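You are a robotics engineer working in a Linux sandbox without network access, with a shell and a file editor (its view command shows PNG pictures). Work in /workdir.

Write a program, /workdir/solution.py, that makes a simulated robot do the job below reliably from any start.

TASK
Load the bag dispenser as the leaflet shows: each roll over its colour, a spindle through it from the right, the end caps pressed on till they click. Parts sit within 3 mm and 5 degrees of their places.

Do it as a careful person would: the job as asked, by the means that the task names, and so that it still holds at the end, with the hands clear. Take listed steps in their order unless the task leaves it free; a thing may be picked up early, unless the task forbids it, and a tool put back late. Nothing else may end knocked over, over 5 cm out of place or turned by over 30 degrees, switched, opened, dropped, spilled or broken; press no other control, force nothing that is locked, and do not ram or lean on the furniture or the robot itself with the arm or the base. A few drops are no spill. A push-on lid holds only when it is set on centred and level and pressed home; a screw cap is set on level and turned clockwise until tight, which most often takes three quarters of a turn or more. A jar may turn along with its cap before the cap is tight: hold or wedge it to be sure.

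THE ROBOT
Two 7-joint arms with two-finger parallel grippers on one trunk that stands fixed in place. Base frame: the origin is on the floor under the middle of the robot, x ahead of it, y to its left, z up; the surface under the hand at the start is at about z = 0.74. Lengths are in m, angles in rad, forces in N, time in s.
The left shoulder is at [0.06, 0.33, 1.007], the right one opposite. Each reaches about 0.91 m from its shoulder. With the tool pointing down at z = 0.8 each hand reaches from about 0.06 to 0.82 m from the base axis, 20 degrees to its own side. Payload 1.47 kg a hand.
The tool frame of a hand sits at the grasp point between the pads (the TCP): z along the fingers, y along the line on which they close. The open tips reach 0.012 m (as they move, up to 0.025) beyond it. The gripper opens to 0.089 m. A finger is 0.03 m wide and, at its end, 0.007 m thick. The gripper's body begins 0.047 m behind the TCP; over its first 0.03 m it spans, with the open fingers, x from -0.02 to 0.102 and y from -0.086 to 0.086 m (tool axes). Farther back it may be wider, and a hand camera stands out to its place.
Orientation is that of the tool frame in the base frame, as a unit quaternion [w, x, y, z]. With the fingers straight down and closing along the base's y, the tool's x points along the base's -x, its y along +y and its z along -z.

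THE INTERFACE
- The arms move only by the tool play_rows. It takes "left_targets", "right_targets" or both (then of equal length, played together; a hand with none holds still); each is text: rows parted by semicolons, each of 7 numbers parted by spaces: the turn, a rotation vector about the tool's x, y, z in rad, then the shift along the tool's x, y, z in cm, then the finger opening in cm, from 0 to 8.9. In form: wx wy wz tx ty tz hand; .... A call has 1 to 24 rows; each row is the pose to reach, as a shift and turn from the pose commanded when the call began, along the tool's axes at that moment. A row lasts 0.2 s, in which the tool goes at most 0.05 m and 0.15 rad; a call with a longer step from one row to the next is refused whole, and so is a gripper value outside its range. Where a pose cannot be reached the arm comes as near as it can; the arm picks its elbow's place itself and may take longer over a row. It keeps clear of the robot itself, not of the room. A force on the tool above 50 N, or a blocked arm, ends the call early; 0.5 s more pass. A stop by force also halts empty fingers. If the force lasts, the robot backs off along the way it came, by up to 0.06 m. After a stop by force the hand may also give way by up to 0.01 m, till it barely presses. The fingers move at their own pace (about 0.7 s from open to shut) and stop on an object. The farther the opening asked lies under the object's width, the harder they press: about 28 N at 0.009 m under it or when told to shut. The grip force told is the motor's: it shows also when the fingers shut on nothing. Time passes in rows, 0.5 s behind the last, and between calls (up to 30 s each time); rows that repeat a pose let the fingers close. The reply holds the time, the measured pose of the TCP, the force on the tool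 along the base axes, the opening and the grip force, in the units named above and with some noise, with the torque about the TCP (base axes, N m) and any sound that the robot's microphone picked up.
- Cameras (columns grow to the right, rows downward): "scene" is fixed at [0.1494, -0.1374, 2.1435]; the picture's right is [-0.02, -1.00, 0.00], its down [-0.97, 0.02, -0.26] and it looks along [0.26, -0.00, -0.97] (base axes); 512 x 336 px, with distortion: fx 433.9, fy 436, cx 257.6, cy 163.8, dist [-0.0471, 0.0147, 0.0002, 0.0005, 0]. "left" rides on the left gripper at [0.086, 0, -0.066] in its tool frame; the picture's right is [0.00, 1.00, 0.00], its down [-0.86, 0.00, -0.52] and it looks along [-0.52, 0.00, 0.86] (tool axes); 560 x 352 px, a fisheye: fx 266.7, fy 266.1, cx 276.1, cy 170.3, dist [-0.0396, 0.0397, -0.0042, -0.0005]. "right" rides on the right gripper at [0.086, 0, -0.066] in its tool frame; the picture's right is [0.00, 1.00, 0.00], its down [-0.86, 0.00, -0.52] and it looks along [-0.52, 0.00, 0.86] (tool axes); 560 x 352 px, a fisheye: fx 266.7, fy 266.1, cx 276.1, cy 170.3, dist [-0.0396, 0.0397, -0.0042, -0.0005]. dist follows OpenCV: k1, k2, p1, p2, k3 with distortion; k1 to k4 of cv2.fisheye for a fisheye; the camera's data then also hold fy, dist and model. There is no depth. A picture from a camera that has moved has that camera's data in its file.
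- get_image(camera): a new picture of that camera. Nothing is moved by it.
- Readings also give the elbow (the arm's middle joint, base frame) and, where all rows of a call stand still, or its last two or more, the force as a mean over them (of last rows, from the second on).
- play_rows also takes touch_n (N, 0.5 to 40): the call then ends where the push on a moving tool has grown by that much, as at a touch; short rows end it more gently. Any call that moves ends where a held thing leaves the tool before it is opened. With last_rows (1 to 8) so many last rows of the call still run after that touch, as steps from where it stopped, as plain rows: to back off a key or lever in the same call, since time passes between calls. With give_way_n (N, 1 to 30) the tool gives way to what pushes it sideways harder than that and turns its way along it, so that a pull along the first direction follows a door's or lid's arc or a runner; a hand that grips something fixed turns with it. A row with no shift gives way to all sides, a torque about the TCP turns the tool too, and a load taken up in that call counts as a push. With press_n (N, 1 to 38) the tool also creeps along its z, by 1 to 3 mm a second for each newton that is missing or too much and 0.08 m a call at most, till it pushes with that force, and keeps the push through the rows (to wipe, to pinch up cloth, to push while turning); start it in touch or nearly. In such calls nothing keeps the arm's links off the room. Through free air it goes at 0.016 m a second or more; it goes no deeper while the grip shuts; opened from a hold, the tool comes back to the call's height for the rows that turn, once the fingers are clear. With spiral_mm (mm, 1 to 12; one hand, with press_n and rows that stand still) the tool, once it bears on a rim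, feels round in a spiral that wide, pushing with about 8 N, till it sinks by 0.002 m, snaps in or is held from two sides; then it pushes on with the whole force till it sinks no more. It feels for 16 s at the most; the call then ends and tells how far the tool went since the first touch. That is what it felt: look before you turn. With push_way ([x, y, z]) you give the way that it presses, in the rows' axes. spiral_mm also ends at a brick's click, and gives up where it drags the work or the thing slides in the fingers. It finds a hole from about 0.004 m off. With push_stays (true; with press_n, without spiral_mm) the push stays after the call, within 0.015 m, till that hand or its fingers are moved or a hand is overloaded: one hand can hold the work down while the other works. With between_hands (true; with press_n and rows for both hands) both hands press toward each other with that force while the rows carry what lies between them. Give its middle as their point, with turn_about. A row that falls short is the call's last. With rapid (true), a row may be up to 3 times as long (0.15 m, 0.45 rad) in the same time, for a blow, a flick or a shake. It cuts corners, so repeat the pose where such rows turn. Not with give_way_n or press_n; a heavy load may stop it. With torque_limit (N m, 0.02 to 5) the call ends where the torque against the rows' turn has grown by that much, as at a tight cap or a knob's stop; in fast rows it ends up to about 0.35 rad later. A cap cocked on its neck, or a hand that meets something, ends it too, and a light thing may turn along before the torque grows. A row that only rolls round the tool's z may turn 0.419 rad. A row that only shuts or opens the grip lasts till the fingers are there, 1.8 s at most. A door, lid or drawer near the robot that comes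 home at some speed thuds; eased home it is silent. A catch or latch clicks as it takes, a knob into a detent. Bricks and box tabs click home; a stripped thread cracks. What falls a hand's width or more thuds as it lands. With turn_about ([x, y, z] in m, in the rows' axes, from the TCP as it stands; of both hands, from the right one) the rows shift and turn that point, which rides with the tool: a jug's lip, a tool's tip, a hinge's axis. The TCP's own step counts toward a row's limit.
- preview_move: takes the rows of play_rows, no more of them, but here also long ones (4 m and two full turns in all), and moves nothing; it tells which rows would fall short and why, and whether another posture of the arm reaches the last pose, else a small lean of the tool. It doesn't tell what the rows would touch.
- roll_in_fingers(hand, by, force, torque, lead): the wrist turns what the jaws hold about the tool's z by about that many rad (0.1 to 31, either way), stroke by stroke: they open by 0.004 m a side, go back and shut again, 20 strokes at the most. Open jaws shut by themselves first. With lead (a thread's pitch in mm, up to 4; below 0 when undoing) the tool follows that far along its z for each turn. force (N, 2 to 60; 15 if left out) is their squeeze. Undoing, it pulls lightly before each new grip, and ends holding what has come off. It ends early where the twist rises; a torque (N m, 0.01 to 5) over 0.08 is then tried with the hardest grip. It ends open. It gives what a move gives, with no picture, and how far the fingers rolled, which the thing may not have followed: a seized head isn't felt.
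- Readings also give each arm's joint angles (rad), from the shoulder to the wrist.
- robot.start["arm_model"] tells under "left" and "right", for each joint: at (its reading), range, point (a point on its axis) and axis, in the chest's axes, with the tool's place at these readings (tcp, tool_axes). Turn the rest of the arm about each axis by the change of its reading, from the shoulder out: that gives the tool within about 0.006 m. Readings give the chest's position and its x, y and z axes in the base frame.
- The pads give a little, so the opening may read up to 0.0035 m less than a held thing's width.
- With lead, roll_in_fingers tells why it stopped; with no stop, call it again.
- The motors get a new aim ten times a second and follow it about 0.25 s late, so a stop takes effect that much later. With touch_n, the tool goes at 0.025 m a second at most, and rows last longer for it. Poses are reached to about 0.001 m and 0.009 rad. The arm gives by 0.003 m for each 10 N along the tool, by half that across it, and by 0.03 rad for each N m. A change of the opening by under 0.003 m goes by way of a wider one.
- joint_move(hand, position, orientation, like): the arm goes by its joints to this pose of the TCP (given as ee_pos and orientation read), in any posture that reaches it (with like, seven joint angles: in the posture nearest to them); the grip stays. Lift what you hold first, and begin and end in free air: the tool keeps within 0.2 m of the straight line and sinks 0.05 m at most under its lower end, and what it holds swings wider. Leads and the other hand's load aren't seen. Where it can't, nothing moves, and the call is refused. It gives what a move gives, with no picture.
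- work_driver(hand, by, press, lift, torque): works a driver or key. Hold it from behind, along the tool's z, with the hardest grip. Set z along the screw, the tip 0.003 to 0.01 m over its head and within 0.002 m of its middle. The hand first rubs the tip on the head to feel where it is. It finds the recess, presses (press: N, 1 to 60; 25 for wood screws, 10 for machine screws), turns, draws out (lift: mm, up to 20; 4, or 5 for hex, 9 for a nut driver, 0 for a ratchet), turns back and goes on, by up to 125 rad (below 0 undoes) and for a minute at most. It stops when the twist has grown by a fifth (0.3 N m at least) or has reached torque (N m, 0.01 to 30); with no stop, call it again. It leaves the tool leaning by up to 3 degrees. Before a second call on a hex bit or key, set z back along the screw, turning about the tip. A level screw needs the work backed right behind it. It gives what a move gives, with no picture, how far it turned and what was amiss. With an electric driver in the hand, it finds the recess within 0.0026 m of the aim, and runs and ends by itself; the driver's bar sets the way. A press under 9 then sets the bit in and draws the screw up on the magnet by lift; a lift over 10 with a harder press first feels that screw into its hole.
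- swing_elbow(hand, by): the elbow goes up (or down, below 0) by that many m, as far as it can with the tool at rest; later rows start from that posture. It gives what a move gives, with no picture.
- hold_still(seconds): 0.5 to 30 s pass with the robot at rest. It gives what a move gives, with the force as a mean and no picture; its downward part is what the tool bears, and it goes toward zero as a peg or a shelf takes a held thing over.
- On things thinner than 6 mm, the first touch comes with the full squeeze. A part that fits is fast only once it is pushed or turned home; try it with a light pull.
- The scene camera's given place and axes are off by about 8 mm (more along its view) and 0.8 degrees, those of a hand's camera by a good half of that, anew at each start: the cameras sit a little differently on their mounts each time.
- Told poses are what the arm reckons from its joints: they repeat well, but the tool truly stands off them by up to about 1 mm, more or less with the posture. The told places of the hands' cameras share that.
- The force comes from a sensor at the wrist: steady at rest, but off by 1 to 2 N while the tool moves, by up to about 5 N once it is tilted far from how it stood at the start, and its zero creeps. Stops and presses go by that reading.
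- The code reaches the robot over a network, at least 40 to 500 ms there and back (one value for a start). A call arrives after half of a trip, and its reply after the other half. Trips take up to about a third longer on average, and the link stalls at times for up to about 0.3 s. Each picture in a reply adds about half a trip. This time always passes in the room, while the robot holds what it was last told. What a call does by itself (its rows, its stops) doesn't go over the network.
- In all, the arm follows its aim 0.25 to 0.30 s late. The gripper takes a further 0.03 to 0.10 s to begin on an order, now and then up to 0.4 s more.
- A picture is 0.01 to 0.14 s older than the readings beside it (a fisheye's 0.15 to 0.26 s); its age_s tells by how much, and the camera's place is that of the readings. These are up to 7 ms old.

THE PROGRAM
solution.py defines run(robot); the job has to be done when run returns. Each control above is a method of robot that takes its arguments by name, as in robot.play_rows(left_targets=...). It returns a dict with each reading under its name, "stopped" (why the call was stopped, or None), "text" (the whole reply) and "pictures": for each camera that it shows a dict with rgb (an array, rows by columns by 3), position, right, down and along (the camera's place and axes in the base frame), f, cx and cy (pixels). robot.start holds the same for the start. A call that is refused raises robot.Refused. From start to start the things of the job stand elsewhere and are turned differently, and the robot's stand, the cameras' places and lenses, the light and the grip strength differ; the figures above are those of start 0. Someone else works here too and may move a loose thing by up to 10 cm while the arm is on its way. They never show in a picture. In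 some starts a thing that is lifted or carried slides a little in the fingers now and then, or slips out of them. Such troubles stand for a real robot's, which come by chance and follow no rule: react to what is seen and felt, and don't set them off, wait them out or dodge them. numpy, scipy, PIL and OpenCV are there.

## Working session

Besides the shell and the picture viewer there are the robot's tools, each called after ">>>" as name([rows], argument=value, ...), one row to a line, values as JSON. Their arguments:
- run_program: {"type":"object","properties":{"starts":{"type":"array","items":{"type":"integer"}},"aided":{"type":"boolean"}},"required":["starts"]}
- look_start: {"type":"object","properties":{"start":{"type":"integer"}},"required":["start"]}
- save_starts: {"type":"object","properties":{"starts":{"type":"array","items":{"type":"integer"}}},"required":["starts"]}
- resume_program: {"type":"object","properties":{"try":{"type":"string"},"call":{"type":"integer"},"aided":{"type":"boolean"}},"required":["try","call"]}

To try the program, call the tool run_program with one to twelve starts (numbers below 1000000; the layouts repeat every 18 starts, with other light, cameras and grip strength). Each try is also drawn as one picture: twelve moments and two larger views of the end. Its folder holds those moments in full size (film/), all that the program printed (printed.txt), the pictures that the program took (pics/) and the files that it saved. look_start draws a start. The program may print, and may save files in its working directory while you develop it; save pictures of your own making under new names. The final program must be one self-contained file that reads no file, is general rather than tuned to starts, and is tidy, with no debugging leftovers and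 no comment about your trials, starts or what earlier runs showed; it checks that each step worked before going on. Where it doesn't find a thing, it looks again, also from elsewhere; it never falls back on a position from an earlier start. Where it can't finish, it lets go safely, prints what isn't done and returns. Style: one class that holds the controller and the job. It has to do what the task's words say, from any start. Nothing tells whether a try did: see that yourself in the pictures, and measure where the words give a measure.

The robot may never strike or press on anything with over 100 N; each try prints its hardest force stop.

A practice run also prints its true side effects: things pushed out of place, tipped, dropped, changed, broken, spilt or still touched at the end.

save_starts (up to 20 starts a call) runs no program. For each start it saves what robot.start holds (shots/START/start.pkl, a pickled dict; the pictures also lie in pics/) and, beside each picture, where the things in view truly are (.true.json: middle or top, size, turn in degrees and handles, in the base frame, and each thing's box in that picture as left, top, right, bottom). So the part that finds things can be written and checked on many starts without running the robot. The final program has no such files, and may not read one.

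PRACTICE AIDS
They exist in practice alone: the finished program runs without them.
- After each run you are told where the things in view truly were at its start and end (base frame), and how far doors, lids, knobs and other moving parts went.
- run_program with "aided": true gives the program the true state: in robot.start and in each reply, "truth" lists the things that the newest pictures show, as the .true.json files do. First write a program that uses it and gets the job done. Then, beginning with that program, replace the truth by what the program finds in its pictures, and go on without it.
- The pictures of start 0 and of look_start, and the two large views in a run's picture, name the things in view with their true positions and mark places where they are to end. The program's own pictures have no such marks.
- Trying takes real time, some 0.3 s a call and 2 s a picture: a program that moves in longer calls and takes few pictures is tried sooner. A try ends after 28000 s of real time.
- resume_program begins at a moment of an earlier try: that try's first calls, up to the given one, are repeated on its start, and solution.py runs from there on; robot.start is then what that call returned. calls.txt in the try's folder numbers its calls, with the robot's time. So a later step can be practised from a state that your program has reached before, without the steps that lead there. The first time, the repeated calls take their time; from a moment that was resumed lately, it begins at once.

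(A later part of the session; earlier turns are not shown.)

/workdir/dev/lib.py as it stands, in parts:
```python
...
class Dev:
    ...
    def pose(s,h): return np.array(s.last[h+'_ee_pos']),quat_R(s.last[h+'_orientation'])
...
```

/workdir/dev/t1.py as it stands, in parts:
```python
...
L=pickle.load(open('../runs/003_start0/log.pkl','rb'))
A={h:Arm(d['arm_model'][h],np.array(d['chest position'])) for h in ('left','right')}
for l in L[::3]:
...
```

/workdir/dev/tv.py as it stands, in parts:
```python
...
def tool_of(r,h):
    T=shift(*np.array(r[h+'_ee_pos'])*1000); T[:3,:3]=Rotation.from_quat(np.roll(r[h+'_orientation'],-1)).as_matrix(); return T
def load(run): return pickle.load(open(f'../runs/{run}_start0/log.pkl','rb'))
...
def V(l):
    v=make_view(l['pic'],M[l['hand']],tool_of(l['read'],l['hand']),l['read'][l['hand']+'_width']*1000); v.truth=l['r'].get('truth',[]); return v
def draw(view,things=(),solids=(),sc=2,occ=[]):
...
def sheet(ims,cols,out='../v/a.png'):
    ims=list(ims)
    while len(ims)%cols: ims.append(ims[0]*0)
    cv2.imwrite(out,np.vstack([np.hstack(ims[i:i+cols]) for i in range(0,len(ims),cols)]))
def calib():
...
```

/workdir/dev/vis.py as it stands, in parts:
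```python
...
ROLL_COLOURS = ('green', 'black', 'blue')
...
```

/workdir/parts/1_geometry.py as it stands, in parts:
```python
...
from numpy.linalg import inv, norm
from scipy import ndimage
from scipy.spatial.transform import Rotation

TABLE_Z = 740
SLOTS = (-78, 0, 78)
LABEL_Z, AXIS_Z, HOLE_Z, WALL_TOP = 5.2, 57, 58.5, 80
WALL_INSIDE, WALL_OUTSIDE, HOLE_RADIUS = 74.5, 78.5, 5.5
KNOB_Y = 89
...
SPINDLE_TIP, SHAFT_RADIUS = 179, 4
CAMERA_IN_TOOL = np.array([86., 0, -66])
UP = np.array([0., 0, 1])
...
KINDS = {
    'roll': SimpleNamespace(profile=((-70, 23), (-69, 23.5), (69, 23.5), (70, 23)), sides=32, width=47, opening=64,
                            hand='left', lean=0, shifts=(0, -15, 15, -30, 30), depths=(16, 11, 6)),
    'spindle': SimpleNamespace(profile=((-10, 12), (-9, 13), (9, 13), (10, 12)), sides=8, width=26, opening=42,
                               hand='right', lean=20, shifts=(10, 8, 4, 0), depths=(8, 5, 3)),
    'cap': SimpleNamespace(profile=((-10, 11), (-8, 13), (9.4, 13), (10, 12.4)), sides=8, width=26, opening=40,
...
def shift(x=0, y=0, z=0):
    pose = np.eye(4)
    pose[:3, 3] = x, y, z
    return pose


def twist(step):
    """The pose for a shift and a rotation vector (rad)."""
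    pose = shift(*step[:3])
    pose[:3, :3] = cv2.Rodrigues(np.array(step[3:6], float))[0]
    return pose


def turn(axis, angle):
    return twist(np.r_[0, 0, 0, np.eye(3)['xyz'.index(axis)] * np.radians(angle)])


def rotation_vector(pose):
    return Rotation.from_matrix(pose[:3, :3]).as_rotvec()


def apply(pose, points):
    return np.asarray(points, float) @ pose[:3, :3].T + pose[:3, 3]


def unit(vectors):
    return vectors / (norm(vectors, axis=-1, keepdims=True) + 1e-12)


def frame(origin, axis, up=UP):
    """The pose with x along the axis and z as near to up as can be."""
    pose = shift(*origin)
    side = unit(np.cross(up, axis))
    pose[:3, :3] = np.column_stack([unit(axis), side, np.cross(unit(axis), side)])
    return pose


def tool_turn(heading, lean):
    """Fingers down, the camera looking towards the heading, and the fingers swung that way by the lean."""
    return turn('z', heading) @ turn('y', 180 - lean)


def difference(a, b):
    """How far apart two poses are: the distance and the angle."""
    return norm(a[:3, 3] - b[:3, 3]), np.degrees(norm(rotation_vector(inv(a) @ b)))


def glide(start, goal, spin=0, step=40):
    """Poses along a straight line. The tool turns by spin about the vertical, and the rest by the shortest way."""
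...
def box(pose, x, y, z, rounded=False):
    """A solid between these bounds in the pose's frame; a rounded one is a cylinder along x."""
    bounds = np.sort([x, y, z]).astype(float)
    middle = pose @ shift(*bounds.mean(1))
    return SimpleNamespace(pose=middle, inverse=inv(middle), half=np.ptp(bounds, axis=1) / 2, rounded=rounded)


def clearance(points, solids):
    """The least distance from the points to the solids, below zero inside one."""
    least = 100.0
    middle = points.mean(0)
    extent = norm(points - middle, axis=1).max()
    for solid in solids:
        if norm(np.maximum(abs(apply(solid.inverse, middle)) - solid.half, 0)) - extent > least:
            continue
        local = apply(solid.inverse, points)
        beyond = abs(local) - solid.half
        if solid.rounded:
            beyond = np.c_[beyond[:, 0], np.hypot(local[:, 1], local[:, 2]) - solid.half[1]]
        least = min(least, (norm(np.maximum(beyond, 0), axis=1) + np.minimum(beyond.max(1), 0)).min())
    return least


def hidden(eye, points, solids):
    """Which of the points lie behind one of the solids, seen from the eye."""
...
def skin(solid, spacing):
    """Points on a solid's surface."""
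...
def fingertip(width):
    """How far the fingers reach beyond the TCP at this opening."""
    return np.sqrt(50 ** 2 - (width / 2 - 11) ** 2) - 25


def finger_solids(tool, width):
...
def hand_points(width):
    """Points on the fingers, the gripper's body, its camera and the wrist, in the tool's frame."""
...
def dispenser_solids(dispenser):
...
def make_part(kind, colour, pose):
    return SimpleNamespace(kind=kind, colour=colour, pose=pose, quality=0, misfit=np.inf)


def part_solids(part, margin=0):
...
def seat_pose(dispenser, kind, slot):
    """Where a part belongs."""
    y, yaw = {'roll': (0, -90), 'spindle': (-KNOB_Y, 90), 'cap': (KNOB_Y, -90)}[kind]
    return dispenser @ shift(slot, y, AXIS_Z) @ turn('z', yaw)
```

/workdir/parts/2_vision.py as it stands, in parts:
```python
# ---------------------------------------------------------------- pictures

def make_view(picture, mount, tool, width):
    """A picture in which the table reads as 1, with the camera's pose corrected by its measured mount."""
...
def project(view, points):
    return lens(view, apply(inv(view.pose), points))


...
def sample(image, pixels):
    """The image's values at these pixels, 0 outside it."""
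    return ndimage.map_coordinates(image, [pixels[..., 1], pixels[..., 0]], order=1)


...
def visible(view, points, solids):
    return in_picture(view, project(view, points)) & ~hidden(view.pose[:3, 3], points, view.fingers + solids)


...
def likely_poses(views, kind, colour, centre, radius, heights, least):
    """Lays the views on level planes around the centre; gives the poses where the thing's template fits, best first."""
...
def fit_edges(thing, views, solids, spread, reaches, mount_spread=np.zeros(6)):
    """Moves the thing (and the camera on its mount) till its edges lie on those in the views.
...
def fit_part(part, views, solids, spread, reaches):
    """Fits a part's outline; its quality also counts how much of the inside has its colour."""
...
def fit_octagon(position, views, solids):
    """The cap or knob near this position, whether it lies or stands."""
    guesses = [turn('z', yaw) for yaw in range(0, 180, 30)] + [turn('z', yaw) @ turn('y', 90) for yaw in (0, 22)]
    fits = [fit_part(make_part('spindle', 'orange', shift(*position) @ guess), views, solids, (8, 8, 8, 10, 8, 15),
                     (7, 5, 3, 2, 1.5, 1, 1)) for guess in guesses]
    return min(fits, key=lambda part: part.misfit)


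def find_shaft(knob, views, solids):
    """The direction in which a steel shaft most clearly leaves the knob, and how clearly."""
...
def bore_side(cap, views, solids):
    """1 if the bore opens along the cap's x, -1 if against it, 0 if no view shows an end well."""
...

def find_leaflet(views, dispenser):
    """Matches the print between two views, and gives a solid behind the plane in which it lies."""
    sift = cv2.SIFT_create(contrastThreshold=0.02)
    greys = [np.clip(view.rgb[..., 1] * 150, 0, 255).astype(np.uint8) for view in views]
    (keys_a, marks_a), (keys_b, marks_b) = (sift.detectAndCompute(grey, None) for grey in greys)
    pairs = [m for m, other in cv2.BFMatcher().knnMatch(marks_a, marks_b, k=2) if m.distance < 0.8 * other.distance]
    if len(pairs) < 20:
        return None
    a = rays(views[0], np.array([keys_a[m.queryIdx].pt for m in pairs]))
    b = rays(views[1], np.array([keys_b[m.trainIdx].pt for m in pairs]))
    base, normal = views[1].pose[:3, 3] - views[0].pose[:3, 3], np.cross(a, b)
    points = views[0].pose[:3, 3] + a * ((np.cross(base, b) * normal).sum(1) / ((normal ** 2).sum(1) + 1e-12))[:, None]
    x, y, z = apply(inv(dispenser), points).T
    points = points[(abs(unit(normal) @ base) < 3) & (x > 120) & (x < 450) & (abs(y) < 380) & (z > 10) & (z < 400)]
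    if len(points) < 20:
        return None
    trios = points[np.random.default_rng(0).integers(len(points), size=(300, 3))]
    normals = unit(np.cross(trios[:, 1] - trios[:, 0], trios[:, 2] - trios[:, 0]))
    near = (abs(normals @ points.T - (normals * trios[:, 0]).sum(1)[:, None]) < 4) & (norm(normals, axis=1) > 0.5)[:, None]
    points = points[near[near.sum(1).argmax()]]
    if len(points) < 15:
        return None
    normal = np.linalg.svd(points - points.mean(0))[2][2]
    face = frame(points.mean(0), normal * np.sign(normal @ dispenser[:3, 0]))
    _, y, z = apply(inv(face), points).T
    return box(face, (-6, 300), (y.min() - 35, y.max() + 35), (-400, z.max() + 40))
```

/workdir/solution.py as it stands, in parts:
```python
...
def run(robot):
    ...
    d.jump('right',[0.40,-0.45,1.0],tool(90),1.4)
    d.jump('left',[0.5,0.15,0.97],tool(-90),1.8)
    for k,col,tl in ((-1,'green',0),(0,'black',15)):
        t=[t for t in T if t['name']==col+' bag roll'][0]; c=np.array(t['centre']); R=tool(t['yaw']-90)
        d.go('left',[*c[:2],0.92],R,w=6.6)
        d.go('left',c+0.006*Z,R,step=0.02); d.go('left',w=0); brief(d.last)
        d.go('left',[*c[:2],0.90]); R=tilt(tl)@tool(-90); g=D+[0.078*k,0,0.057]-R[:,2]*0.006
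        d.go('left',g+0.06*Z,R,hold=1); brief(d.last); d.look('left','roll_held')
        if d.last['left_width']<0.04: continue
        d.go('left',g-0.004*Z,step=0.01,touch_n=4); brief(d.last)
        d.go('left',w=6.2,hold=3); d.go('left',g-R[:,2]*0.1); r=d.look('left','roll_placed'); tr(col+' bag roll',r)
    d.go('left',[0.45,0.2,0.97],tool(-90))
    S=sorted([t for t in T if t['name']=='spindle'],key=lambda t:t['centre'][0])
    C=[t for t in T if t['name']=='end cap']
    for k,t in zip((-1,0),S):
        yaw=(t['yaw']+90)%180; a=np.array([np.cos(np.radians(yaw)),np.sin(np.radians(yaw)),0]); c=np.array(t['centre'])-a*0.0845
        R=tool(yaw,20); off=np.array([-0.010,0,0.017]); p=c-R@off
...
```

```bash
cd /workdir/dev; cat > t7.py <<'E'
from tv import *
D=calib(); occ=dispenser_solids(D['right'])
L4,L5,L6=load('004'),load('005'),load('006')
def near(truth,name,p):
    T=[t for t in truth if name in t['name'] and 'centre' in t and 'rest' not in t['name']]
    return min(T,key=lambda t:norm(np.array(t['centre'])*1000-p)) if T else None
def rep(part,truth,name):
    c=part.pose[:3,3]+(part.pose[:3,0]*84.5 if name=='spindle' else 0); t=near(truth,name,c); a=part.pose[:3,0]
    yaw=np.degrees(np.arctan2(a[1],a[0])); ty=t['yaw']+(0 if name=='end cap' else 90)
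    print('   ',name,'err',c-np.array(t['centre'])*1000,'yaw %.1f pitch %.1f spin %.1f'%((yaw-ty+90)%180-90,np.degrees(np.arcsin(a[2])),np.degrees(np.arcsin(part.pose[2,1]))),'q %.2f m %.2f'%(part.quality,part.misfit))
ims=[]
for name,ls in (('r1',[L5[0]]),('r2',[L5[0],L5[1]]),('r3',[L5[5],L5[6]]),('r4',[L5[4]]),('r5',[L6[3]]),('r6',[L5[9]])):
    vs=[V(l) for l in ls]; print(name); t0=time.time(); P=[]
    for col in ROLL_COLOURS:
        for p in likely_poses(vs,'roll',col,np.array([600,0]),300,(25,45,65),0.3)[:2]:
            part=fit_part(make_part('roll',col,p),vs,occ,(15,15,15,0,8,15),(14,10,6,4,2,1,1)); rep(part,vs[0].truth,col); P.append(part)
    print(time.time()-t0); ims.append(draw(vs[-1],P,finger_solids(tool_of(ls[-1]['read'],'left'),ls[-1]['read']['left_width']*1000),occ=occ,sc=1.5))
sheet(ims,2)
ims=[]
for name,ls in (('c1',[L4[18],L4[19]]),('c2',[L4[18],L4[33]]),('c3',[L5[36],L5[37]]),('s1',[L4[10],L4[11]]),('s2',[L4[11],L4[12]]),('s3',[L5[15],L5[16]])):
    vs=[V(l) for l in ls]; print(name); t0=time.time(); P=[]
    for p in likely_poses(vs,'octagon','orange',np.array([500,0] if name[0]=='c' else [450,-500]),150,range(13,94,10),0.4):
        part=fit_octagon(p[:3,3],vs,occ); d,s=find_shaft(part,vs,occ); print('  shaft %.3f'%s,d,'bore',bore_side(part,vs,occ)*part.pose[:3,0])
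        if name[0]=='s': part.pose=frame(part.pose[:3,3],d,part.pose[:3,2])
        rep(part,vs[0].truth,'end cap' if name[0]=='c' else 'spindle'); P.append(part)
    print(time.time()-t0); ims.append(draw(vs[-1],P,[s for p in P for s in part_solids(p)[1:]] if name[0]=='s' else [],occ=occ,sc=1.5))
sheet(ims,2,'../v/b.png')
E
python t7.py
```

```text
right [ 559.79 -175.67  740.85] [0.  0.  0.1] [6.98 1.33 2.22] [-0.08  0.01 -0.53] 0.984251968503937 0.18760975687691986
left [ 558.37 -173.91  740.02] [ 0.    0.   -0.19] [-0.17 -0.83 -5.04] [ 0.25 -0.16  0.16] 1.0 0.20741807246408547
r1
    green err [ 0.08 -5.16 -9.83] yaw -0.5 pitch 0.2 spin -0.0 q 0.90 m 0.41
    green err [19.97 85.44  3.18] yaw -1.2 pitch -4.2 spin 0.0 q 0.67 m 1.10
    black err [-4.64 -0.64 -5.31] yaw -1.4 pitch 2.7 spin -0.1 q 0.82 m 0.70
    black err [-45.18 -78.64  33.96] yaw -27.9 pitch 1.1 spin -0.2 q 0.00 m 1.53
    blue err [ -3.8   -5.01 -10.71] yaw -0.4 pitch -0.0 spin -0.1 q 0.86 m 0.37
    blue err [-29.   -85.78   6.31] yaw -4.4 pitch -15.4 spin 0.7 q 0.25 m 1.48
0.5396542549133301
r2
    green err [-2.47  0.33  2.04] yaw 0.9 pitch 3.9 spin 0.1 q 0.74 m 0.87
    green err [19.58 85.18  3.28] yaw -1.1 pitch -6.2 spin 0.2 q 0.49 m 1.26
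    black err [-3.26 -0.07 -1.1 ] yaw -1.8 pitch 2.9 spin -0.1 q 0.73 m 0.84
    black err [-50.4  -83.81  25.64] yaw -28.1 pitch -5.2 spin 0.0 q 0.06 m 1.67
    blue err [-2.08 -0.75 -0.3 ] yaw -0.5 pitch 3.5 spin -0.1 q 0.76 m 0.78
    blue err [21.58 83.62  1.69] yaw -0.9 pitch -5.3 spin -0.3 q 0.64 m 1.04
0.719092607498169
r3
    green err [-1.67 -0.01  1.73] yaw 0.3 pitch 1.1 spin -0.0 q 0.72 m 0.83
    green err [-56.8   65.51  23.19] yaw -89.7 pitch 2.6 spin -0.4 q 0.09 m 1.77
    black err [-2.33 -0.17 -0.67] yaw -0.4 pitch 2.8 spin 0.1 q 0.75 m 0.73
    black err [-66.9  -82.31 -20.45] yaw -82.5 pitch -2.4 spin 0.1 q 0.16 m 1.69
0.627164363861084
r4
    green err [-186.59 -337.79   -8.12] yaw 14.8 pitch 0.8 spin 0.5 q 0.22 m 1.22
    green err [-186.93 -251.02   -7.9 ] yaw 14.9 pitch 1.1 spin -0.2 q 0.10 m 1.39
    black err [ -15.45 -457.41   34.01] yaw -41.8 pitch -0.7 spin -0.1 q 0.00 m 2.00
    black err [ 200.83 -440.22   40.53] yaw -33.8 pitch 1.5 spin 0.1 q 0.24 m 1.28
    blue err [ -1.53 -10.95  -2.63] yaw 2.4 pitch 3.0 spin -0.1 q 0.68 m 0.86
    blue err [-85.19 -16.75 -23.89] yaw 8.4 pitch 16.2 spin -0.8 q 0.38 m 1.18
0.48775434494018555
r5
    green err [-2.67 -4.29 -5.26] yaw -0.5 pitch 3.9 spin 0.1 q 0.91 m 0.52
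    green err [-1.42 87.35 -4.47] yaw 1.6 pitch -6.3 spin -0.1 q 0.56 m 1.10
    black err [ 0.06 -4.22 -4.98] yaw 0.8 pitch 5.3 spin -0.1 q 0.81 m 0.78
    black err [-51.19 -83.68  -3.54] yaw -67.4 pitch 7.7 spin 1.0 q 0.30 m 1.55
    blue err [  -2.76 -351.42   15.28] yaw 11.3 pitch -4.8 spin 0.9 q 0.16 m 1.49
    blue err [  25.87 -266.41   16.98] yaw -7.7 pitch 5.4 spin 0.2 q 0.04 m 1.86
0.4969215393066406
r6
    black err [  9.39 -29.18 -30.71] yaw -35.1 pitch 3.4 spin -0.2 q 0.43 m 1.34
    black err [-37.77 -97.67 -24.65] yaw 80.2 pitch -5.1 spin 0.3 q 0.13 m 1.84
    blue err [-0.19 -2.09 -2.15] yaw 1.0 pitch 1.6 spin 0.0 q 0.54 m 0.96
    blue err [44.2  42.58 12.58] yaw -86.3 pitch -4.4 spin 0.1 q 0.21 m 1.60
0.4619739055633545
c1
  shaft 0.030 [0.35 0.94 0.  ] bore [0. 0. 0.]
    end cap err [-1.23 -0.43  2.39] yaw 2.5 pitch 0.3 spin 0.2 q 0.95 m 0.28
  shaft 0.038 [-0.05  1.   -0.04] bore [0. 0. 0.]
    end cap err [-1.24 -0.14  3.09] yaw 2.4 pitch 1.6 spin -1.1 q 0.96 m 0.27
  shaft 0.013 [0.1  0.99 0.01] bore [ 0.11 -0.99  0.02]
    end cap err [-1.08 10.06  9.24] yaw 4.2 pitch -1.3 spin -3.3 q 0.55 m 0.29
  shaft 0.013 [0.1  0.99 0.01] bore [ 0.11 -0.99  0.03]
    end cap err [-1.13  4.55  4.89] yaw 4.2 pitch -1.6 spin -3.3 q 0.99 m 0.25
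  shaft 0.031 [0.33 0.93 0.18] bore [ 0.  0. -0.]
    end cap err [-1.08  0.29  3.53] yaw 2.6 pitch -0.1 spin -0.0 q 0.93 m 0.30
  shaft 0.070 [0.89 0.31 0.33] bore [0. 0. 0.]
    end cap err [ 21.82 -21.6   52.24] yaw -41.4 pitch 7.0 spin -1.0 q 0.24 m 1.65
  shaft 0.013 [0.1  0.99 0.01] bore [ 0.11 -0.99  0.02]
    end cap err [-1.14  0.2   1.49] yaw 4.2 pitch -1.3 spin -2.9 q 1.00 m 0.25
  shaft 0.038 [-0.05  1.   -0.08] bore [0. 0. 0.]
    end cap err [-1.38  0.19  3.83] yaw 2.4 pitch 1.6 spin -1.0 q 0.91 m 0.24
  shaft 0.012 [0.08 0.99 0.15] bore [ 0.11 -0.99  0.01]
    end cap err [-1.17 -5.13 -2.69] yaw 4.2 pitch -0.8 spin -1.9 q 1.00 m 0.29
  shaft 0.059 [ 0.68 -0.6  -0.41] bore [-0.55  0.83  0.07]
    end cap err [26.46 -5.25 70.42] yaw 70.6 pitch 3.9 spin -0.8 q 0.00 m 1.76
5.07027530670166
c2
  shaft 0.027 [0.36 0.92 0.14] bore [ 0.  0. -0.]
    end cap err [-0.29  4.49  9.65] yaw 2.7 pitch -1.9 spin -1.8 q 0.31 m 1.11
  shaft 0.037 [-0.07  0.95  0.32] bore [0. 0. 0.]
    end cap err [-1.78  1.34  6.06] yaw 2.4 pitch 0.5 spin -1.0 q 0.50 m 1.01
  shaft 0.020 [0.02 0.93 0.36] bore [ 0.11 -0.99  0.04]
    end cap err [-1.2   5.76  6.  ] yaw 4.6 pitch -2.1 spin -2.2 q 0.69 m 0.72
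  shaft 0.030 [ 1.   -0.08 -0.03] bore [ 0. -0. -0.]
    end cap err [ 12.31 -27.18  57.49] yaw -67.7 pitch -2.6 spin 3.8 q 0.20 m 1.62
  shaft 0.033 [0.97 0.19 0.17] bore [0. 0. 0.]
    end cap err [-0.68 27.63 22.68] yaw -83.1 pitch 1.7 spin -2.4 q 0.34 m 1.37
  shaft 0.017 [-0.74  0.66  0.08] bore [-0.2   0.12  0.97]
    end cap err [-3.48  9.3  15.9 ] yaw 68.4 pitch -76.5 spin -10.3 q 0.33 m 1.44
  shaft 0.029 [0.34 0.91 0.24] bore [ 0.  0. -0.]
    end cap err [-0.17  4.99 10.35] yaw 2.5 pitch -3.4 spin -2.6 q 0.32 m 1.12
  shaft 0.032 [-0.09  0.98  0.19] bore [0. 0. 0.]
    end cap err [3.26 0.06 7.26] yaw 2.3 pitch 5.6 spin -4.8 q 0.38 m 1.23
4.362880706787109
c3
  shaft 0.018 [-0.37 -0.93 -0.08] bore [-0.15 -0.99 -0.01]
    end cap err [-1.65  0.12  2.56] yaw 1.5 pitch 0.7 spin -0.1 q 0.99 m 0.26
  shaft 0.018 [-0.37 -0.93 -0.09] bore [-0.15 -0.99 -0.  ]
    end cap err [-1.75 -0.36  2.05] yaw 1.3 pitch 0.2 spin -0.2 q 0.99 m 0.27
  shaft 0.032 [ 0.02 -0.97  0.22] bore [ 0.03 -1.   -0.06]
    end cap err [-0.51  5.33  3.97] yaw -0.3 pitch 3.7 spin -1.0 q 0.99 m 0.26
  shaft 0.031 [ 0.02 -0.97  0.25] bore [ 0.04 -1.   -0.06]
    end cap err [-1.06  2.74  2.68] yaw 0.1 pitch 3.2 spin -0.6 q 1.00 m 0.21
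  shaft 0.032 [ 0.02 -0.97  0.23] bore [ 0.04 -1.   -0.05]
    end cap err [-1.53  0.54  1.59] yaw 0.3 pitch 2.7 spin -0.4 q 1.00 m 0.16
  shaft 0.054 [0.99 0.16 0.07] bore [ 0. -0. -0.]
    end cap err [ 29.74 -33.78  33.24] yaw -58.4 pitch -2.5 spin -7.7 q 0.34 m 1.39
  shaft 0.018 [-0.37 -0.93 -0.09] bore [-0.15 -0.99 -0.02]
    end cap err [-1.55  0.73  3.19] yaw 1.3 pitch 1.0 spin 0.3 q 0.99 m 0.27
  shaft 0.032 [ 0.03 -0.97  0.23] bore [ 0.04 -1.   -0.04]
    end cap err [-2.01 -1.61  0.49] yaw 0.5 pitch 2.3 spin -0.3 q 1.00 m 0.21
  shaft 0.015 [-0.36 -0.93 -0.09] bore [-0.57 -0.82 -0.04]
    end cap err [-2.95 -2.33  0.06] yaw 1.9 pitch 2.2 spin 0.4 q 1.00 m 0.23
  shaft 0.015 [-0.36 -0.93 -0.08] bore [-0.58 -0.82  0.01]
    end cap err [-1.22  1.22  3.33] yaw 1.7 pitch -0.3 spin 0.4 q 0.99 m 0.23
5.2890660762786865
s1
  shaft 0.117 [-0.13  0.99 -0.09] bore [-0.  0.  0.]
    spindle err [-2.88 -0.26 -5.76] yaw 1.5 pitch -5.0 spin 11.5 q 0.88 m 0.49
  shaft 0.131 [-0.08  0.99 -0.12] bore [-0.  0.  0.]
    spindle err [  1.52  -0.07 -10.23] yaw -1.4 pitch -7.0 spin 1.7 q 0.88 m 0.53
  shaft 0.131 [-0.06  1.   -0.06] bore [-0.  0.  0.]
    spindle err [ 4.04  0.52 -4.59] yaw -2.6 pitch -3.5 spin -11.3 q 0.85 m 0.57
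  shaft 0.136 [-0.05  1.   -0.07] bore [-0.  0. -0.]
    spindle err [ 2.97  0.5  -3.05] yaw -2.9 pitch -4.0 spin 8.3 q 0.90 m 0.51
  shaft 0.135 [-0.06  1.   -0.06] bore [-0.  0. -0.]
    spindle err [ 3.05  0.59 -3.08] yaw -2.6 pitch -3.5 spin 9.3 q 0.93 m 0.46
  shaft 0.101 [-0.2   0.94 -0.28] bore [-0.  0. -0.]
    spindle err [ 4.59 -2.26 16.18] yaw 5.9 pitch -16.0 spin -7.9 q 0.22 m 1.52
  shaft 0.035 [ 0.25 -0.96  0.09] bore [ 0.07 -1.   -0.03]
    spindle err [  3.11 -33.09   0.15] yaw 8.6 pitch 4.9 spin -2.2 q 0.14 m 1.54
3.729510545730591
s2
  shaft 0.124 [-0.1   0.99 -0.01] bore [-0.  0. -0.]
    spindle err [-0.38  0.48  2.06] yaw -0.1 pitch -0.5 spin 11.9 q 0.96 m 0.51
  shaft 0.131 [-0.1   0.99  0.  ] bore [-0.  0. -0.]
    spindle err [-0.93  0.48  2.92] yaw -0.2 pitch 0.0 spin 6.0 q 0.97 m 0.44
  shaft 0.122 [-0.04  1.   -0.06] bore [-0.  0. -0.]
    spindle err [ 4.26  0.56 -2.49] yaw -3.7 pitch -3.5 spin -7.7 q 0.99 m 0.38
  shaft 0.122 [-0.05  1.   -0.05] bore [-0.  0. -0.]
    spindle err [ 3.7   0.55 -1.69] yaw -3.4 pitch -3.0 spin -7.5 q 0.99 m 0.38
  shaft 0.066 [ 0.12  0.93 -0.33] bore [ 0.19  0.93 -0.32]
    spindle err [-7.78 18.43 10.65] yaw -13.4 pitch -19.5 spin 13.0 q 0.20 m 1.50
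  shaft 0.032 [ 0.59 -0.75  0.28] bore [-0.3   0.42  0.86]
    spindle err [  -8.53 -140.78   43.06] yaw 32.1 pitch 16.5 spin -73.1 q 0.17 m 1.51
  shaft 0.045 [ 0.19  0.97 -0.18] bore [-0.  0. -0.]
    spindle err [-17.04  19.79  15.75] yaw -16.9 pitch -10.2 spin -12.5 q 0.19 m 1.53
  shaft 0.130 [-0.11  0.99  0.02] bore [-0.12  0.99  0.06]
    spindle err [-1.1   0.09  3.47] yaw 0.2 pitch 1.0 spin 10.0 q 0.86 m 0.49
  shaft 0.027 [-0.87 -0.33  0.37] bore [-0. -0. -0.]
    spindle err [ 35.02 -91.71  48.39] yaw -75.3 pitch 21.9 spin 20.5 q 0.39 m 1.29
4.595317125320435
s3
  shaft 0.063 [-0.1   0.99  0.03] bore [-0.08  1.   -0.03]
    spindle err [-0.61 -1.18  4.95] yaw -0.1 pitch 1.5 spin 4.3 q 0.99 m 0.47
  shaft 0.086 [-0.04  0.99 -0.1 ] bore [-0.09  1.   -0.02]
    spindle err [ 3.58 -1.05 -5.59] yaw -3.6 pitch -5.5 spin 8.9 q 1.00 m 0.26
  shaft 0.091 [-0.05  1.   -0.03] bore [-0.06  1.   -0.04]
    spindle err [ 2.8  -0.89 -0.33] yaw -3.2 pitch -2.0 spin -8.4 q 1.00 m 0.29
  shaft 0.063 [-0.1   0.99  0.03] bore [-0.07  1.   -0.04]
    spindle err [-0.38 -0.76  4.62] yaw -0.3 pitch 1.5 spin 4.7 q 0.99 m 0.48
  shaft 0.092 [-0.05  1.   -0.03] bore [-0.05  1.   -0.04]
    spindle err [ 2.88 -0.45 -0.68] yaw -3.0 pitch -2.0 spin -8.2 q 1.00 m 0.26
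  shaft 0.086 [-0.04  0.99 -0.1 ] bore [-0.09  1.   -0.03]
    spindle err [ 3.68 -0.79 -5.8 ] yaw -3.6 pitch -5.5 spin 9.1 q 1.00 m 0.27
  shaft 0.091 [-0.1   0.99  0.02] bore [-0.04  1.   -0.04]
    spindle err [-2.33 -1.62  4.43] yaw 0.0 pitch 1.0 spin -8.6 q 1.00 m 0.34
  shaft 0.062 [-0.1   0.99  0.03] bore [-0.07  1.   -0.05]
    spindle err [-0.49 -0.46  5.06] yaw -0.3 pitch 2.0 spin 4.7 q 0.95 m 0.54
  shaft 0.063 [-0.1   0.99  0.03] bore [-0.11  0.99 -0.02]
    spindle err [-0.61 -1.25  5.04] yaw -0.2 pitch 1.5 spin 7.1 q 0.99 m 0.51
  shaft 0.082 [-0.1   0.99  0.02] bore [-0.09  1.   -0.03]
    spindle err [-1.47 -1.34  4.23] yaw -0.2 pitch 1.0 spin 8.8 q 1.00 m 0.29
5.149807691574097
```

View /workdir/v/a.png

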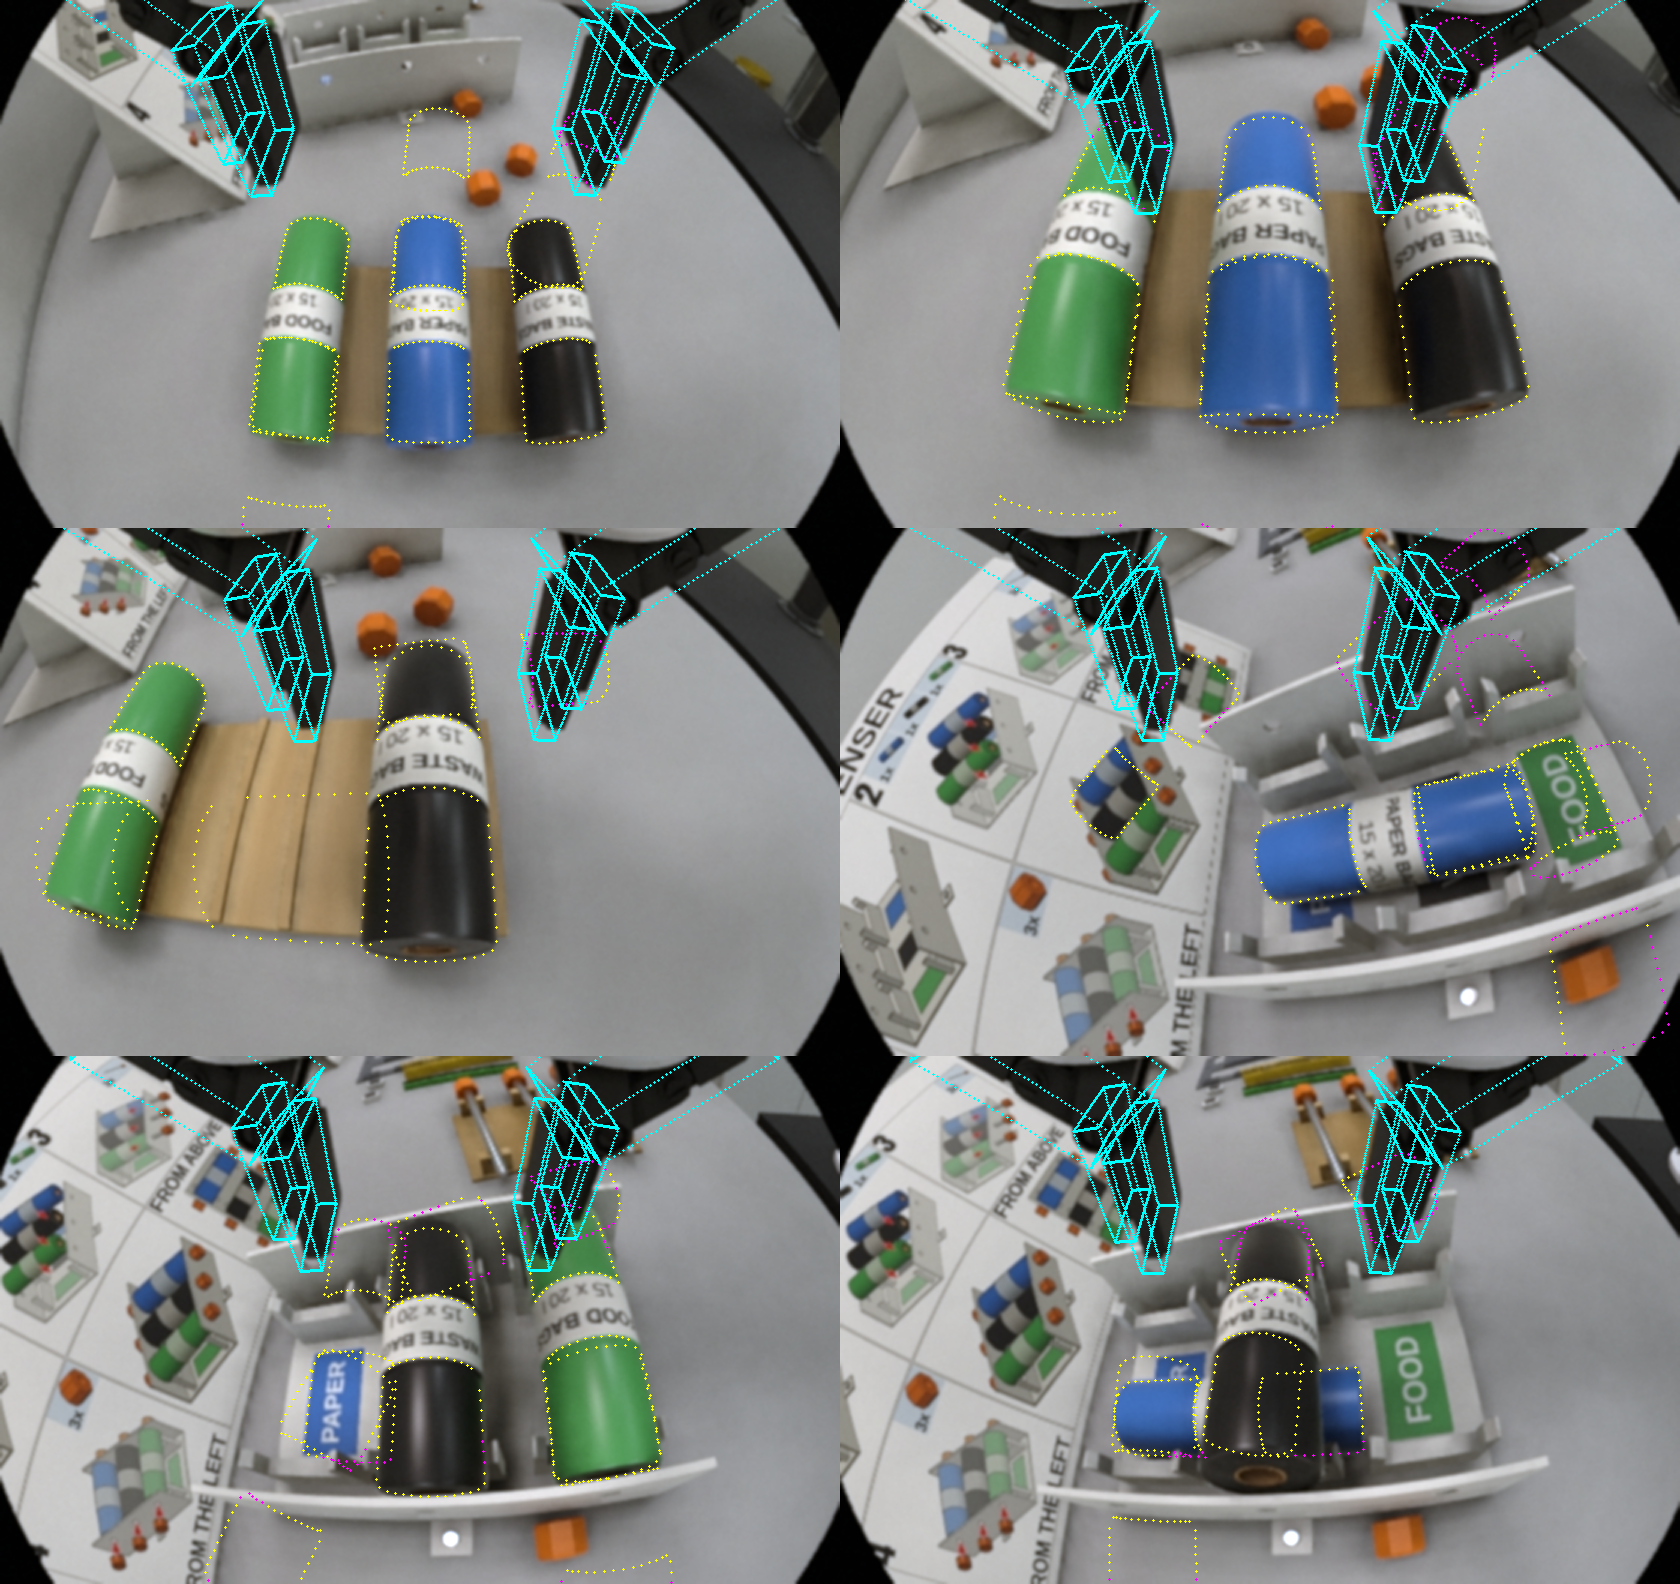

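```bash
cd /workdir/parts; python - <<'E'
s=open('2_vision.py').read()
s=s.replace('''def find_leaflet(views''','''def tip_offset(view, spindle, hole):
    """Where a held spindle's tip truly is, seen against the dark hole: its offset along the hole's y and z.

    The hole's frame lies on the wall with x pointing in. Gives None if the hole is out of sight.
    """
    steps = np.arange(-12, 12.1, 0.5)
    plane = np.stack(np.meshgrid([0], steps, steps, indexing='ij'), -1)[0]
    seen = visible(view, apply(hole, plane.reshape(-1, 3)), [])
    if seen.mean() < 0.7:
        return None
    patch = sample(view.rgb.mean(2), project(view, apply(hole, plane))).ravel()[seen]
    eye = apply(inv(hole), view.pose[:3, 3])
    shaft = apply(inv(hole) @ spindle, [(SPINDLE_TIP - back, 0, 0) for back in range(7, 110, 6)])
    growth = eye[0] / (eye[0] - shaft[:, 0])
    shadows = (eye + (shaft - eye) * growth[:, None])[:, 1:]

    def misfit(guess):
        edge = (norm(plane[:, :, None, 1:] - shadows - guess[:2], axis=-1) - SHAFT_RADIUS * growth).min(2)
        steel = np.clip(0.5 - 2 * edge, 0, 1)
        dark = np.clip(0.5 - 2 * (norm(plane[..., 1:] - guess[2:], axis=-1) - HOLE_RADIUS), 0, 1) * (1 - steel)
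        layers = np.column_stack([cv2.GaussianBlur(layer, (0, 0), 3).ravel()[seen]
                                  for layer in (1 - 0.85 * dark, steel, plane[..., 2].copy())])
        weights = np.linalg.lstsq(layers, patch, rcond=None)[0]
        return np.mean((layers @ weights - patch) ** 2) / patch.mean() ** 2 + 1e-4 * (guess[2:] ** 2).sum()

    start = min((np.array([y, z, 0., 0]) for y in range(-6, 7, 2) for z in range(-8, 11, 2)), key=misfit)
    best = minimize(misfit, start, method='Nelder-Mead',
                    options={'initial_simplex': start + np.eye(5, 4), 'xatol': 0.1, 'maxfev': 200}).x
    return np.clip(best[:2] - best[2:], -9, 9)


def looks_bare(view, points):
    """Which of these points show the empty table."""
    if 'bare' not in view.layers:
        red, green, blue = cv2.split(cv2.GaussianBlur(view.rgb, (0, 0), 1.5))
        even = ndimage.morphological_gradient(green, 5) < 0.12
        grey = (abs(red - green) < 0.08) & (abs(blue - green) < 0.08) & (abs(green - 1) < 0.35)
        view.layers['bare'] = (even & grey).astype(np.float32)
    return sample(view.layers['bare'], project(view, points)) > 0.5


def find_leaflet(views''')
open('2_vision.py','w').write(s)
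s=open('1_geometry.py').read()
s=s.replace('from scipy import ndimage\n','from scipy import ndimage\nfrom scipy.optimize import minimize\n')
s=s.replace('''    """The least distance from the points to the solids, below zero inside one."""
    least = 100.0''','''    """The least distance from the points to the solids, up to 30; below zero if they meet."""
    least = 30.0''')
s=s.replace('''        least = min(least, (norm(np.maximum(beyond, 0), axis=1) + np.minimum(beyond.max(1), 0)).min())
''','''        least = min(least, (norm(np.maximum(beyond, 0), axis=1) + np.minimum(beyond.max(1), 0)).min())
        if least < 0:
            break
''')
open('1_geometry.py','w').write(s)
E
cat > 3_plans.py <<'E'
# ---------------------------------------------------------------- reach and grasps

def posture(hand, tool):
    """How far the arm stretches for this pose of the tool, and about where its last joint then stands."""
    along = tool[:3, 2]
    out = tool[:3, 3] - 247 * along - hand.shoulder
    radial = unit(out - along * (out @ along))
    return norm(out - 76 * radial), hand.side * np.degrees(np.arctan2(radial @ tool[:3, 1], radial @ tool[:3, 0]))


def strain(hand, tool):
    """A cost that grows towards the limits of the arm and is infinite beyond them."""
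    stretch, roll = posture(hand, tool)
    if not 200 < stretch < 638 or abs(roll) > 152:
        return np.inf
    return (max(0, stretch - 605) / 15) ** 2 + (max(0, abs(roll) - 125) / 15) ** 2


def tightness(gap):
    return np.inf if gap < 0.8 else max(0, 4 - gap) ** 2 / 3


def looking_pose(target, heading, lean, distance, off_axis):
    """The tool's pose at which its camera has the target so far away, and so far off the fingers' direction."""
    tool = tool_turn(heading, lean)
    sight = apply(turn('y', -off_axis), distance * UP)
    return shift(*target - apply(tool, CAMERA_IN_TOOL + sight)) @ tool


def grasps(part):
    """The ways to take a part, the cheapest first. Each has the tool's pose, and the grip: the part's pose in
    the tool, taken with its y along the closing line unless it is held by its ends."""
    kind = KINDS[part.kind]
    if part.kind == 'roll':
        spins = [(0, frame(part.pose[:3, 3], part.pose[:3, 0]) @ turn('x', spin)) for spin in range(-40, 41, 10)]
    else:
        spins = [(abs(askew) / 8, part.pose @ turn('x', spin + askew))
                 for spin in range(0, 360, 45) for askew in (0, -8, 8, -16, 16)]
    found = []
    for by_ends, flipped, lean in itertools.product((0, 1) if part.kind == 'cap' else (0,), (0, 1), range(-80, 81, 10)):
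        width = 20 if by_ends else kind.width
        way = tool_turn(90 * by_ends, lean) @ turn('z', 180 * flipped)
        cost = abs(lean - kind.lean) / 15 + 3 * by_ends
        if part.kind == 'spindle' and (flipped or lean < kind.lean):
            cost += 6
        grips = [(cost + 0.5 * i + 0.7 * j, shift(along if flipped else -along, 0, fingertip(width) - depth) @ way.T)
                 for i, along in enumerate(kind.shifts) for j, depth in enumerate(kind.depths)]
        grips = [(cost, grip, inv(grip)) for cost, grip in grips]
        for askew, pose in spins:
            upward = (pose @ way)[2]
            if upward[2] < -0.57 and pose[2, 2] > -0.3:
                found += [SimpleNamespace(cost=cost + askew + 4 * abs(upward[1]), tool=pose @ back, grip=grip,
                                          width=width, by_ends=by_ends) for cost, grip, back in grips]
    return sorted(found, key=lambda grasp: grasp.cost)


E
cat > 4_job.py <<'E'
class DispenserLoader:
    """Drives the two arms and loads the dispenser. A step that goes wrong raises RuntimeError and is tried anew."""

    def __init__(self, robot):
        self.robot = robot
        self.reading = robot.start
        self.heard = ''
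        chest = np.array(robot.start['chest position']) * 1000
        self.hands = {name: SimpleNamespace(name=name, side=side, shoulder=chest + (60, 330 * side, 0), opening=89,
                                            mount=np.eye(4), dispenser=None, held=None, grasp=None)
                      for name, side in (('left', 1), ('right', -1))}
        self.table = box(shift(z=TABLE_Z), (0, 1500), (-1500, 1500), (-200, 0))
        self.low_things = box(shift(z=TABLE_Z), (0, 1500), (-1500, 1500), (-200, 55))
        self.dispenser = None
        self.fixtures = []
        self.colours = {}
        self.seated = {}
        self.loose = []
        self.last_place = None
        self.failed_grasps = []

    # ------------------------------------------------------------ the controller

    def tool(self, hand):
        pose = shift(*np.array(self.reading[f'{hand.name}_ee_pos']) * 1000)
        pose[:3, :3] = Rotation.from_quat(np.roll(self.reading[f'{hand.name}_orientation'], -1)).as_matrix()
        return pose

    def width(self, hand):
        return self.reading[f'{hand.name}_width'] * 1000

    def last_joint(self, hand):
        return np.degrees(self.reading[f'{hand.name}_joint angles'][6])

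    def play(self, hand, poses, touch=None):
        """Takes the tool through these poses. Tells whether a touch of that many N ended the move."""
        for first in range(0, len(poses), 24):
            part = poses[first:first + 24]
            steps = [inv(self.tool(hand)) @ pose for pose in part]
            rows = ';'.join(' '.join(f'{value:.5f}' for value in (*rotation_vector(step), *step[:3, 3] / 10,
                                                                   hand.opening / 10)) for step in steps)
            self.reading = self.robot.play_rows(**{f'{hand.name}_targets': rows}, **{'touch_n': touch} if touch else {})
            self.heard += str(self.reading.get('heard') or '')
            self.check_grips()
            stopped = self.reading['stopped']
            if stopped and touch and 'changed by' in stopped:
                return True
            distance, angle = difference(self.tool(hand), part[-1])
            if stopped or distance > 6 or angle > 2:
                raise RuntimeError(f'the {hand.name} hand did not get there: {stopped or "out of reach"}')
        return False

    def check_grips(self):
        for hand in self.hands.values():
            if hand.held and self.width(hand) < hand.grasp.width - 7:
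                kind, hand.held = hand.held.kind, None
                self.last_place = self.tool(hand)[:3, 3]
                raise RuntimeError(f'the {kind} slipped out of the {hand.name} hand')

    def move(self, hand, goal, step=30, touch=None):
        return self.play(hand, glide(self.tool(hand), goal, step=step) + [goal], touch)

    def settle(self, hand, goal):
        """Takes out what is left of the way to the goal."""
        for _ in range(2):
            distance, angle = difference(self.tool(hand), goal)
            if distance > 0.5 or angle > 0.25:
                self.move(hand, goal)

    def set_fingers(self, hand, opening):
        hand.opening = opening
        self.play(hand, [self.tool(hand)] * 2)

    def obstacles(self, but=None):
        parts = [part for part in [*self.seated.values(), *self.loose] if part is not but]
        return [self.table] + self.fixtures + [solid for part in parts for solid in part_solids(part, 1)]

    def bulk(self, hand):
        """Points on the hand and on what it holds, in the tool's frame."""
        if not hand.held:
            return hand_points(hand.opening)
        load = part_solids(make_part(hand.held.kind, None, hand.grasp.grip))
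        return np.vstack([hand_points(hand.grasp.width)] + [skin(solid, 12) for solid in load])

    def route(self, hand, goal):
        """Poses that lead up, across and down to the goal, as low and as direct as is safe."""
        start, points = self.tool(hand), self.bulk(hand)
        solids = [self.low_things] + self.obstacles()
        x, y, z, w = Rotation.from_matrix(goal[:3, :3] @ start[:3, :3].T).as_quat()
        spin = np.degrees(2 * np.arctan2(z, w))
        spin += 360 * round((hand.side * (posture(hand, goal)[1] - self.last_joint(hand)) - spin) / 360)
        inward = unit((hand.shoulder - (start[:3, 3] + goal[:3, 3]) / 2) * (1, 0.3, 0))
        options = itertools.product(range(TABLE_Z + 80, TABLE_Z + 400, 20), (0, 60, 120, 200))
        fallback = (-np.inf, None)
        for height, detour in sorted(options, key=lambda option: option[0] + 0.6 * option[1]):
            first, last = (shift(z=max(0, height - pose[2, 3])) @ pose for pose in (start, goal))
            across = glide(first, last, spin, step=min(40, norm(last[:3, 3] - first[:3, 3]) / (1 + detour / 12) + 1))
            bulges = np.sin(np.linspace(0, np.pi, len(across) + 1)[1:]) * detour
            across = [shift(*inward * bulge) @ pose for pose, bulge in zip(across, bulges)]
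            across = [p for a, b in zip([first] + across, across) for p in glide(a, b, step=42)]
            margin = 640 - max(posture(hand, pose)[0] for pose in across)
            for pose in [first] + across:
                if margin > fallback[0]:
                    margin = min(margin, clearance(apply(pose, points), solids) - 12)
            if margin > fallback[0]:
                fallback = margin, glide(start, first) + across + glide(last, goal) + [goal]
            if margin >= 0:
                break
        if fallback[0] < -9:
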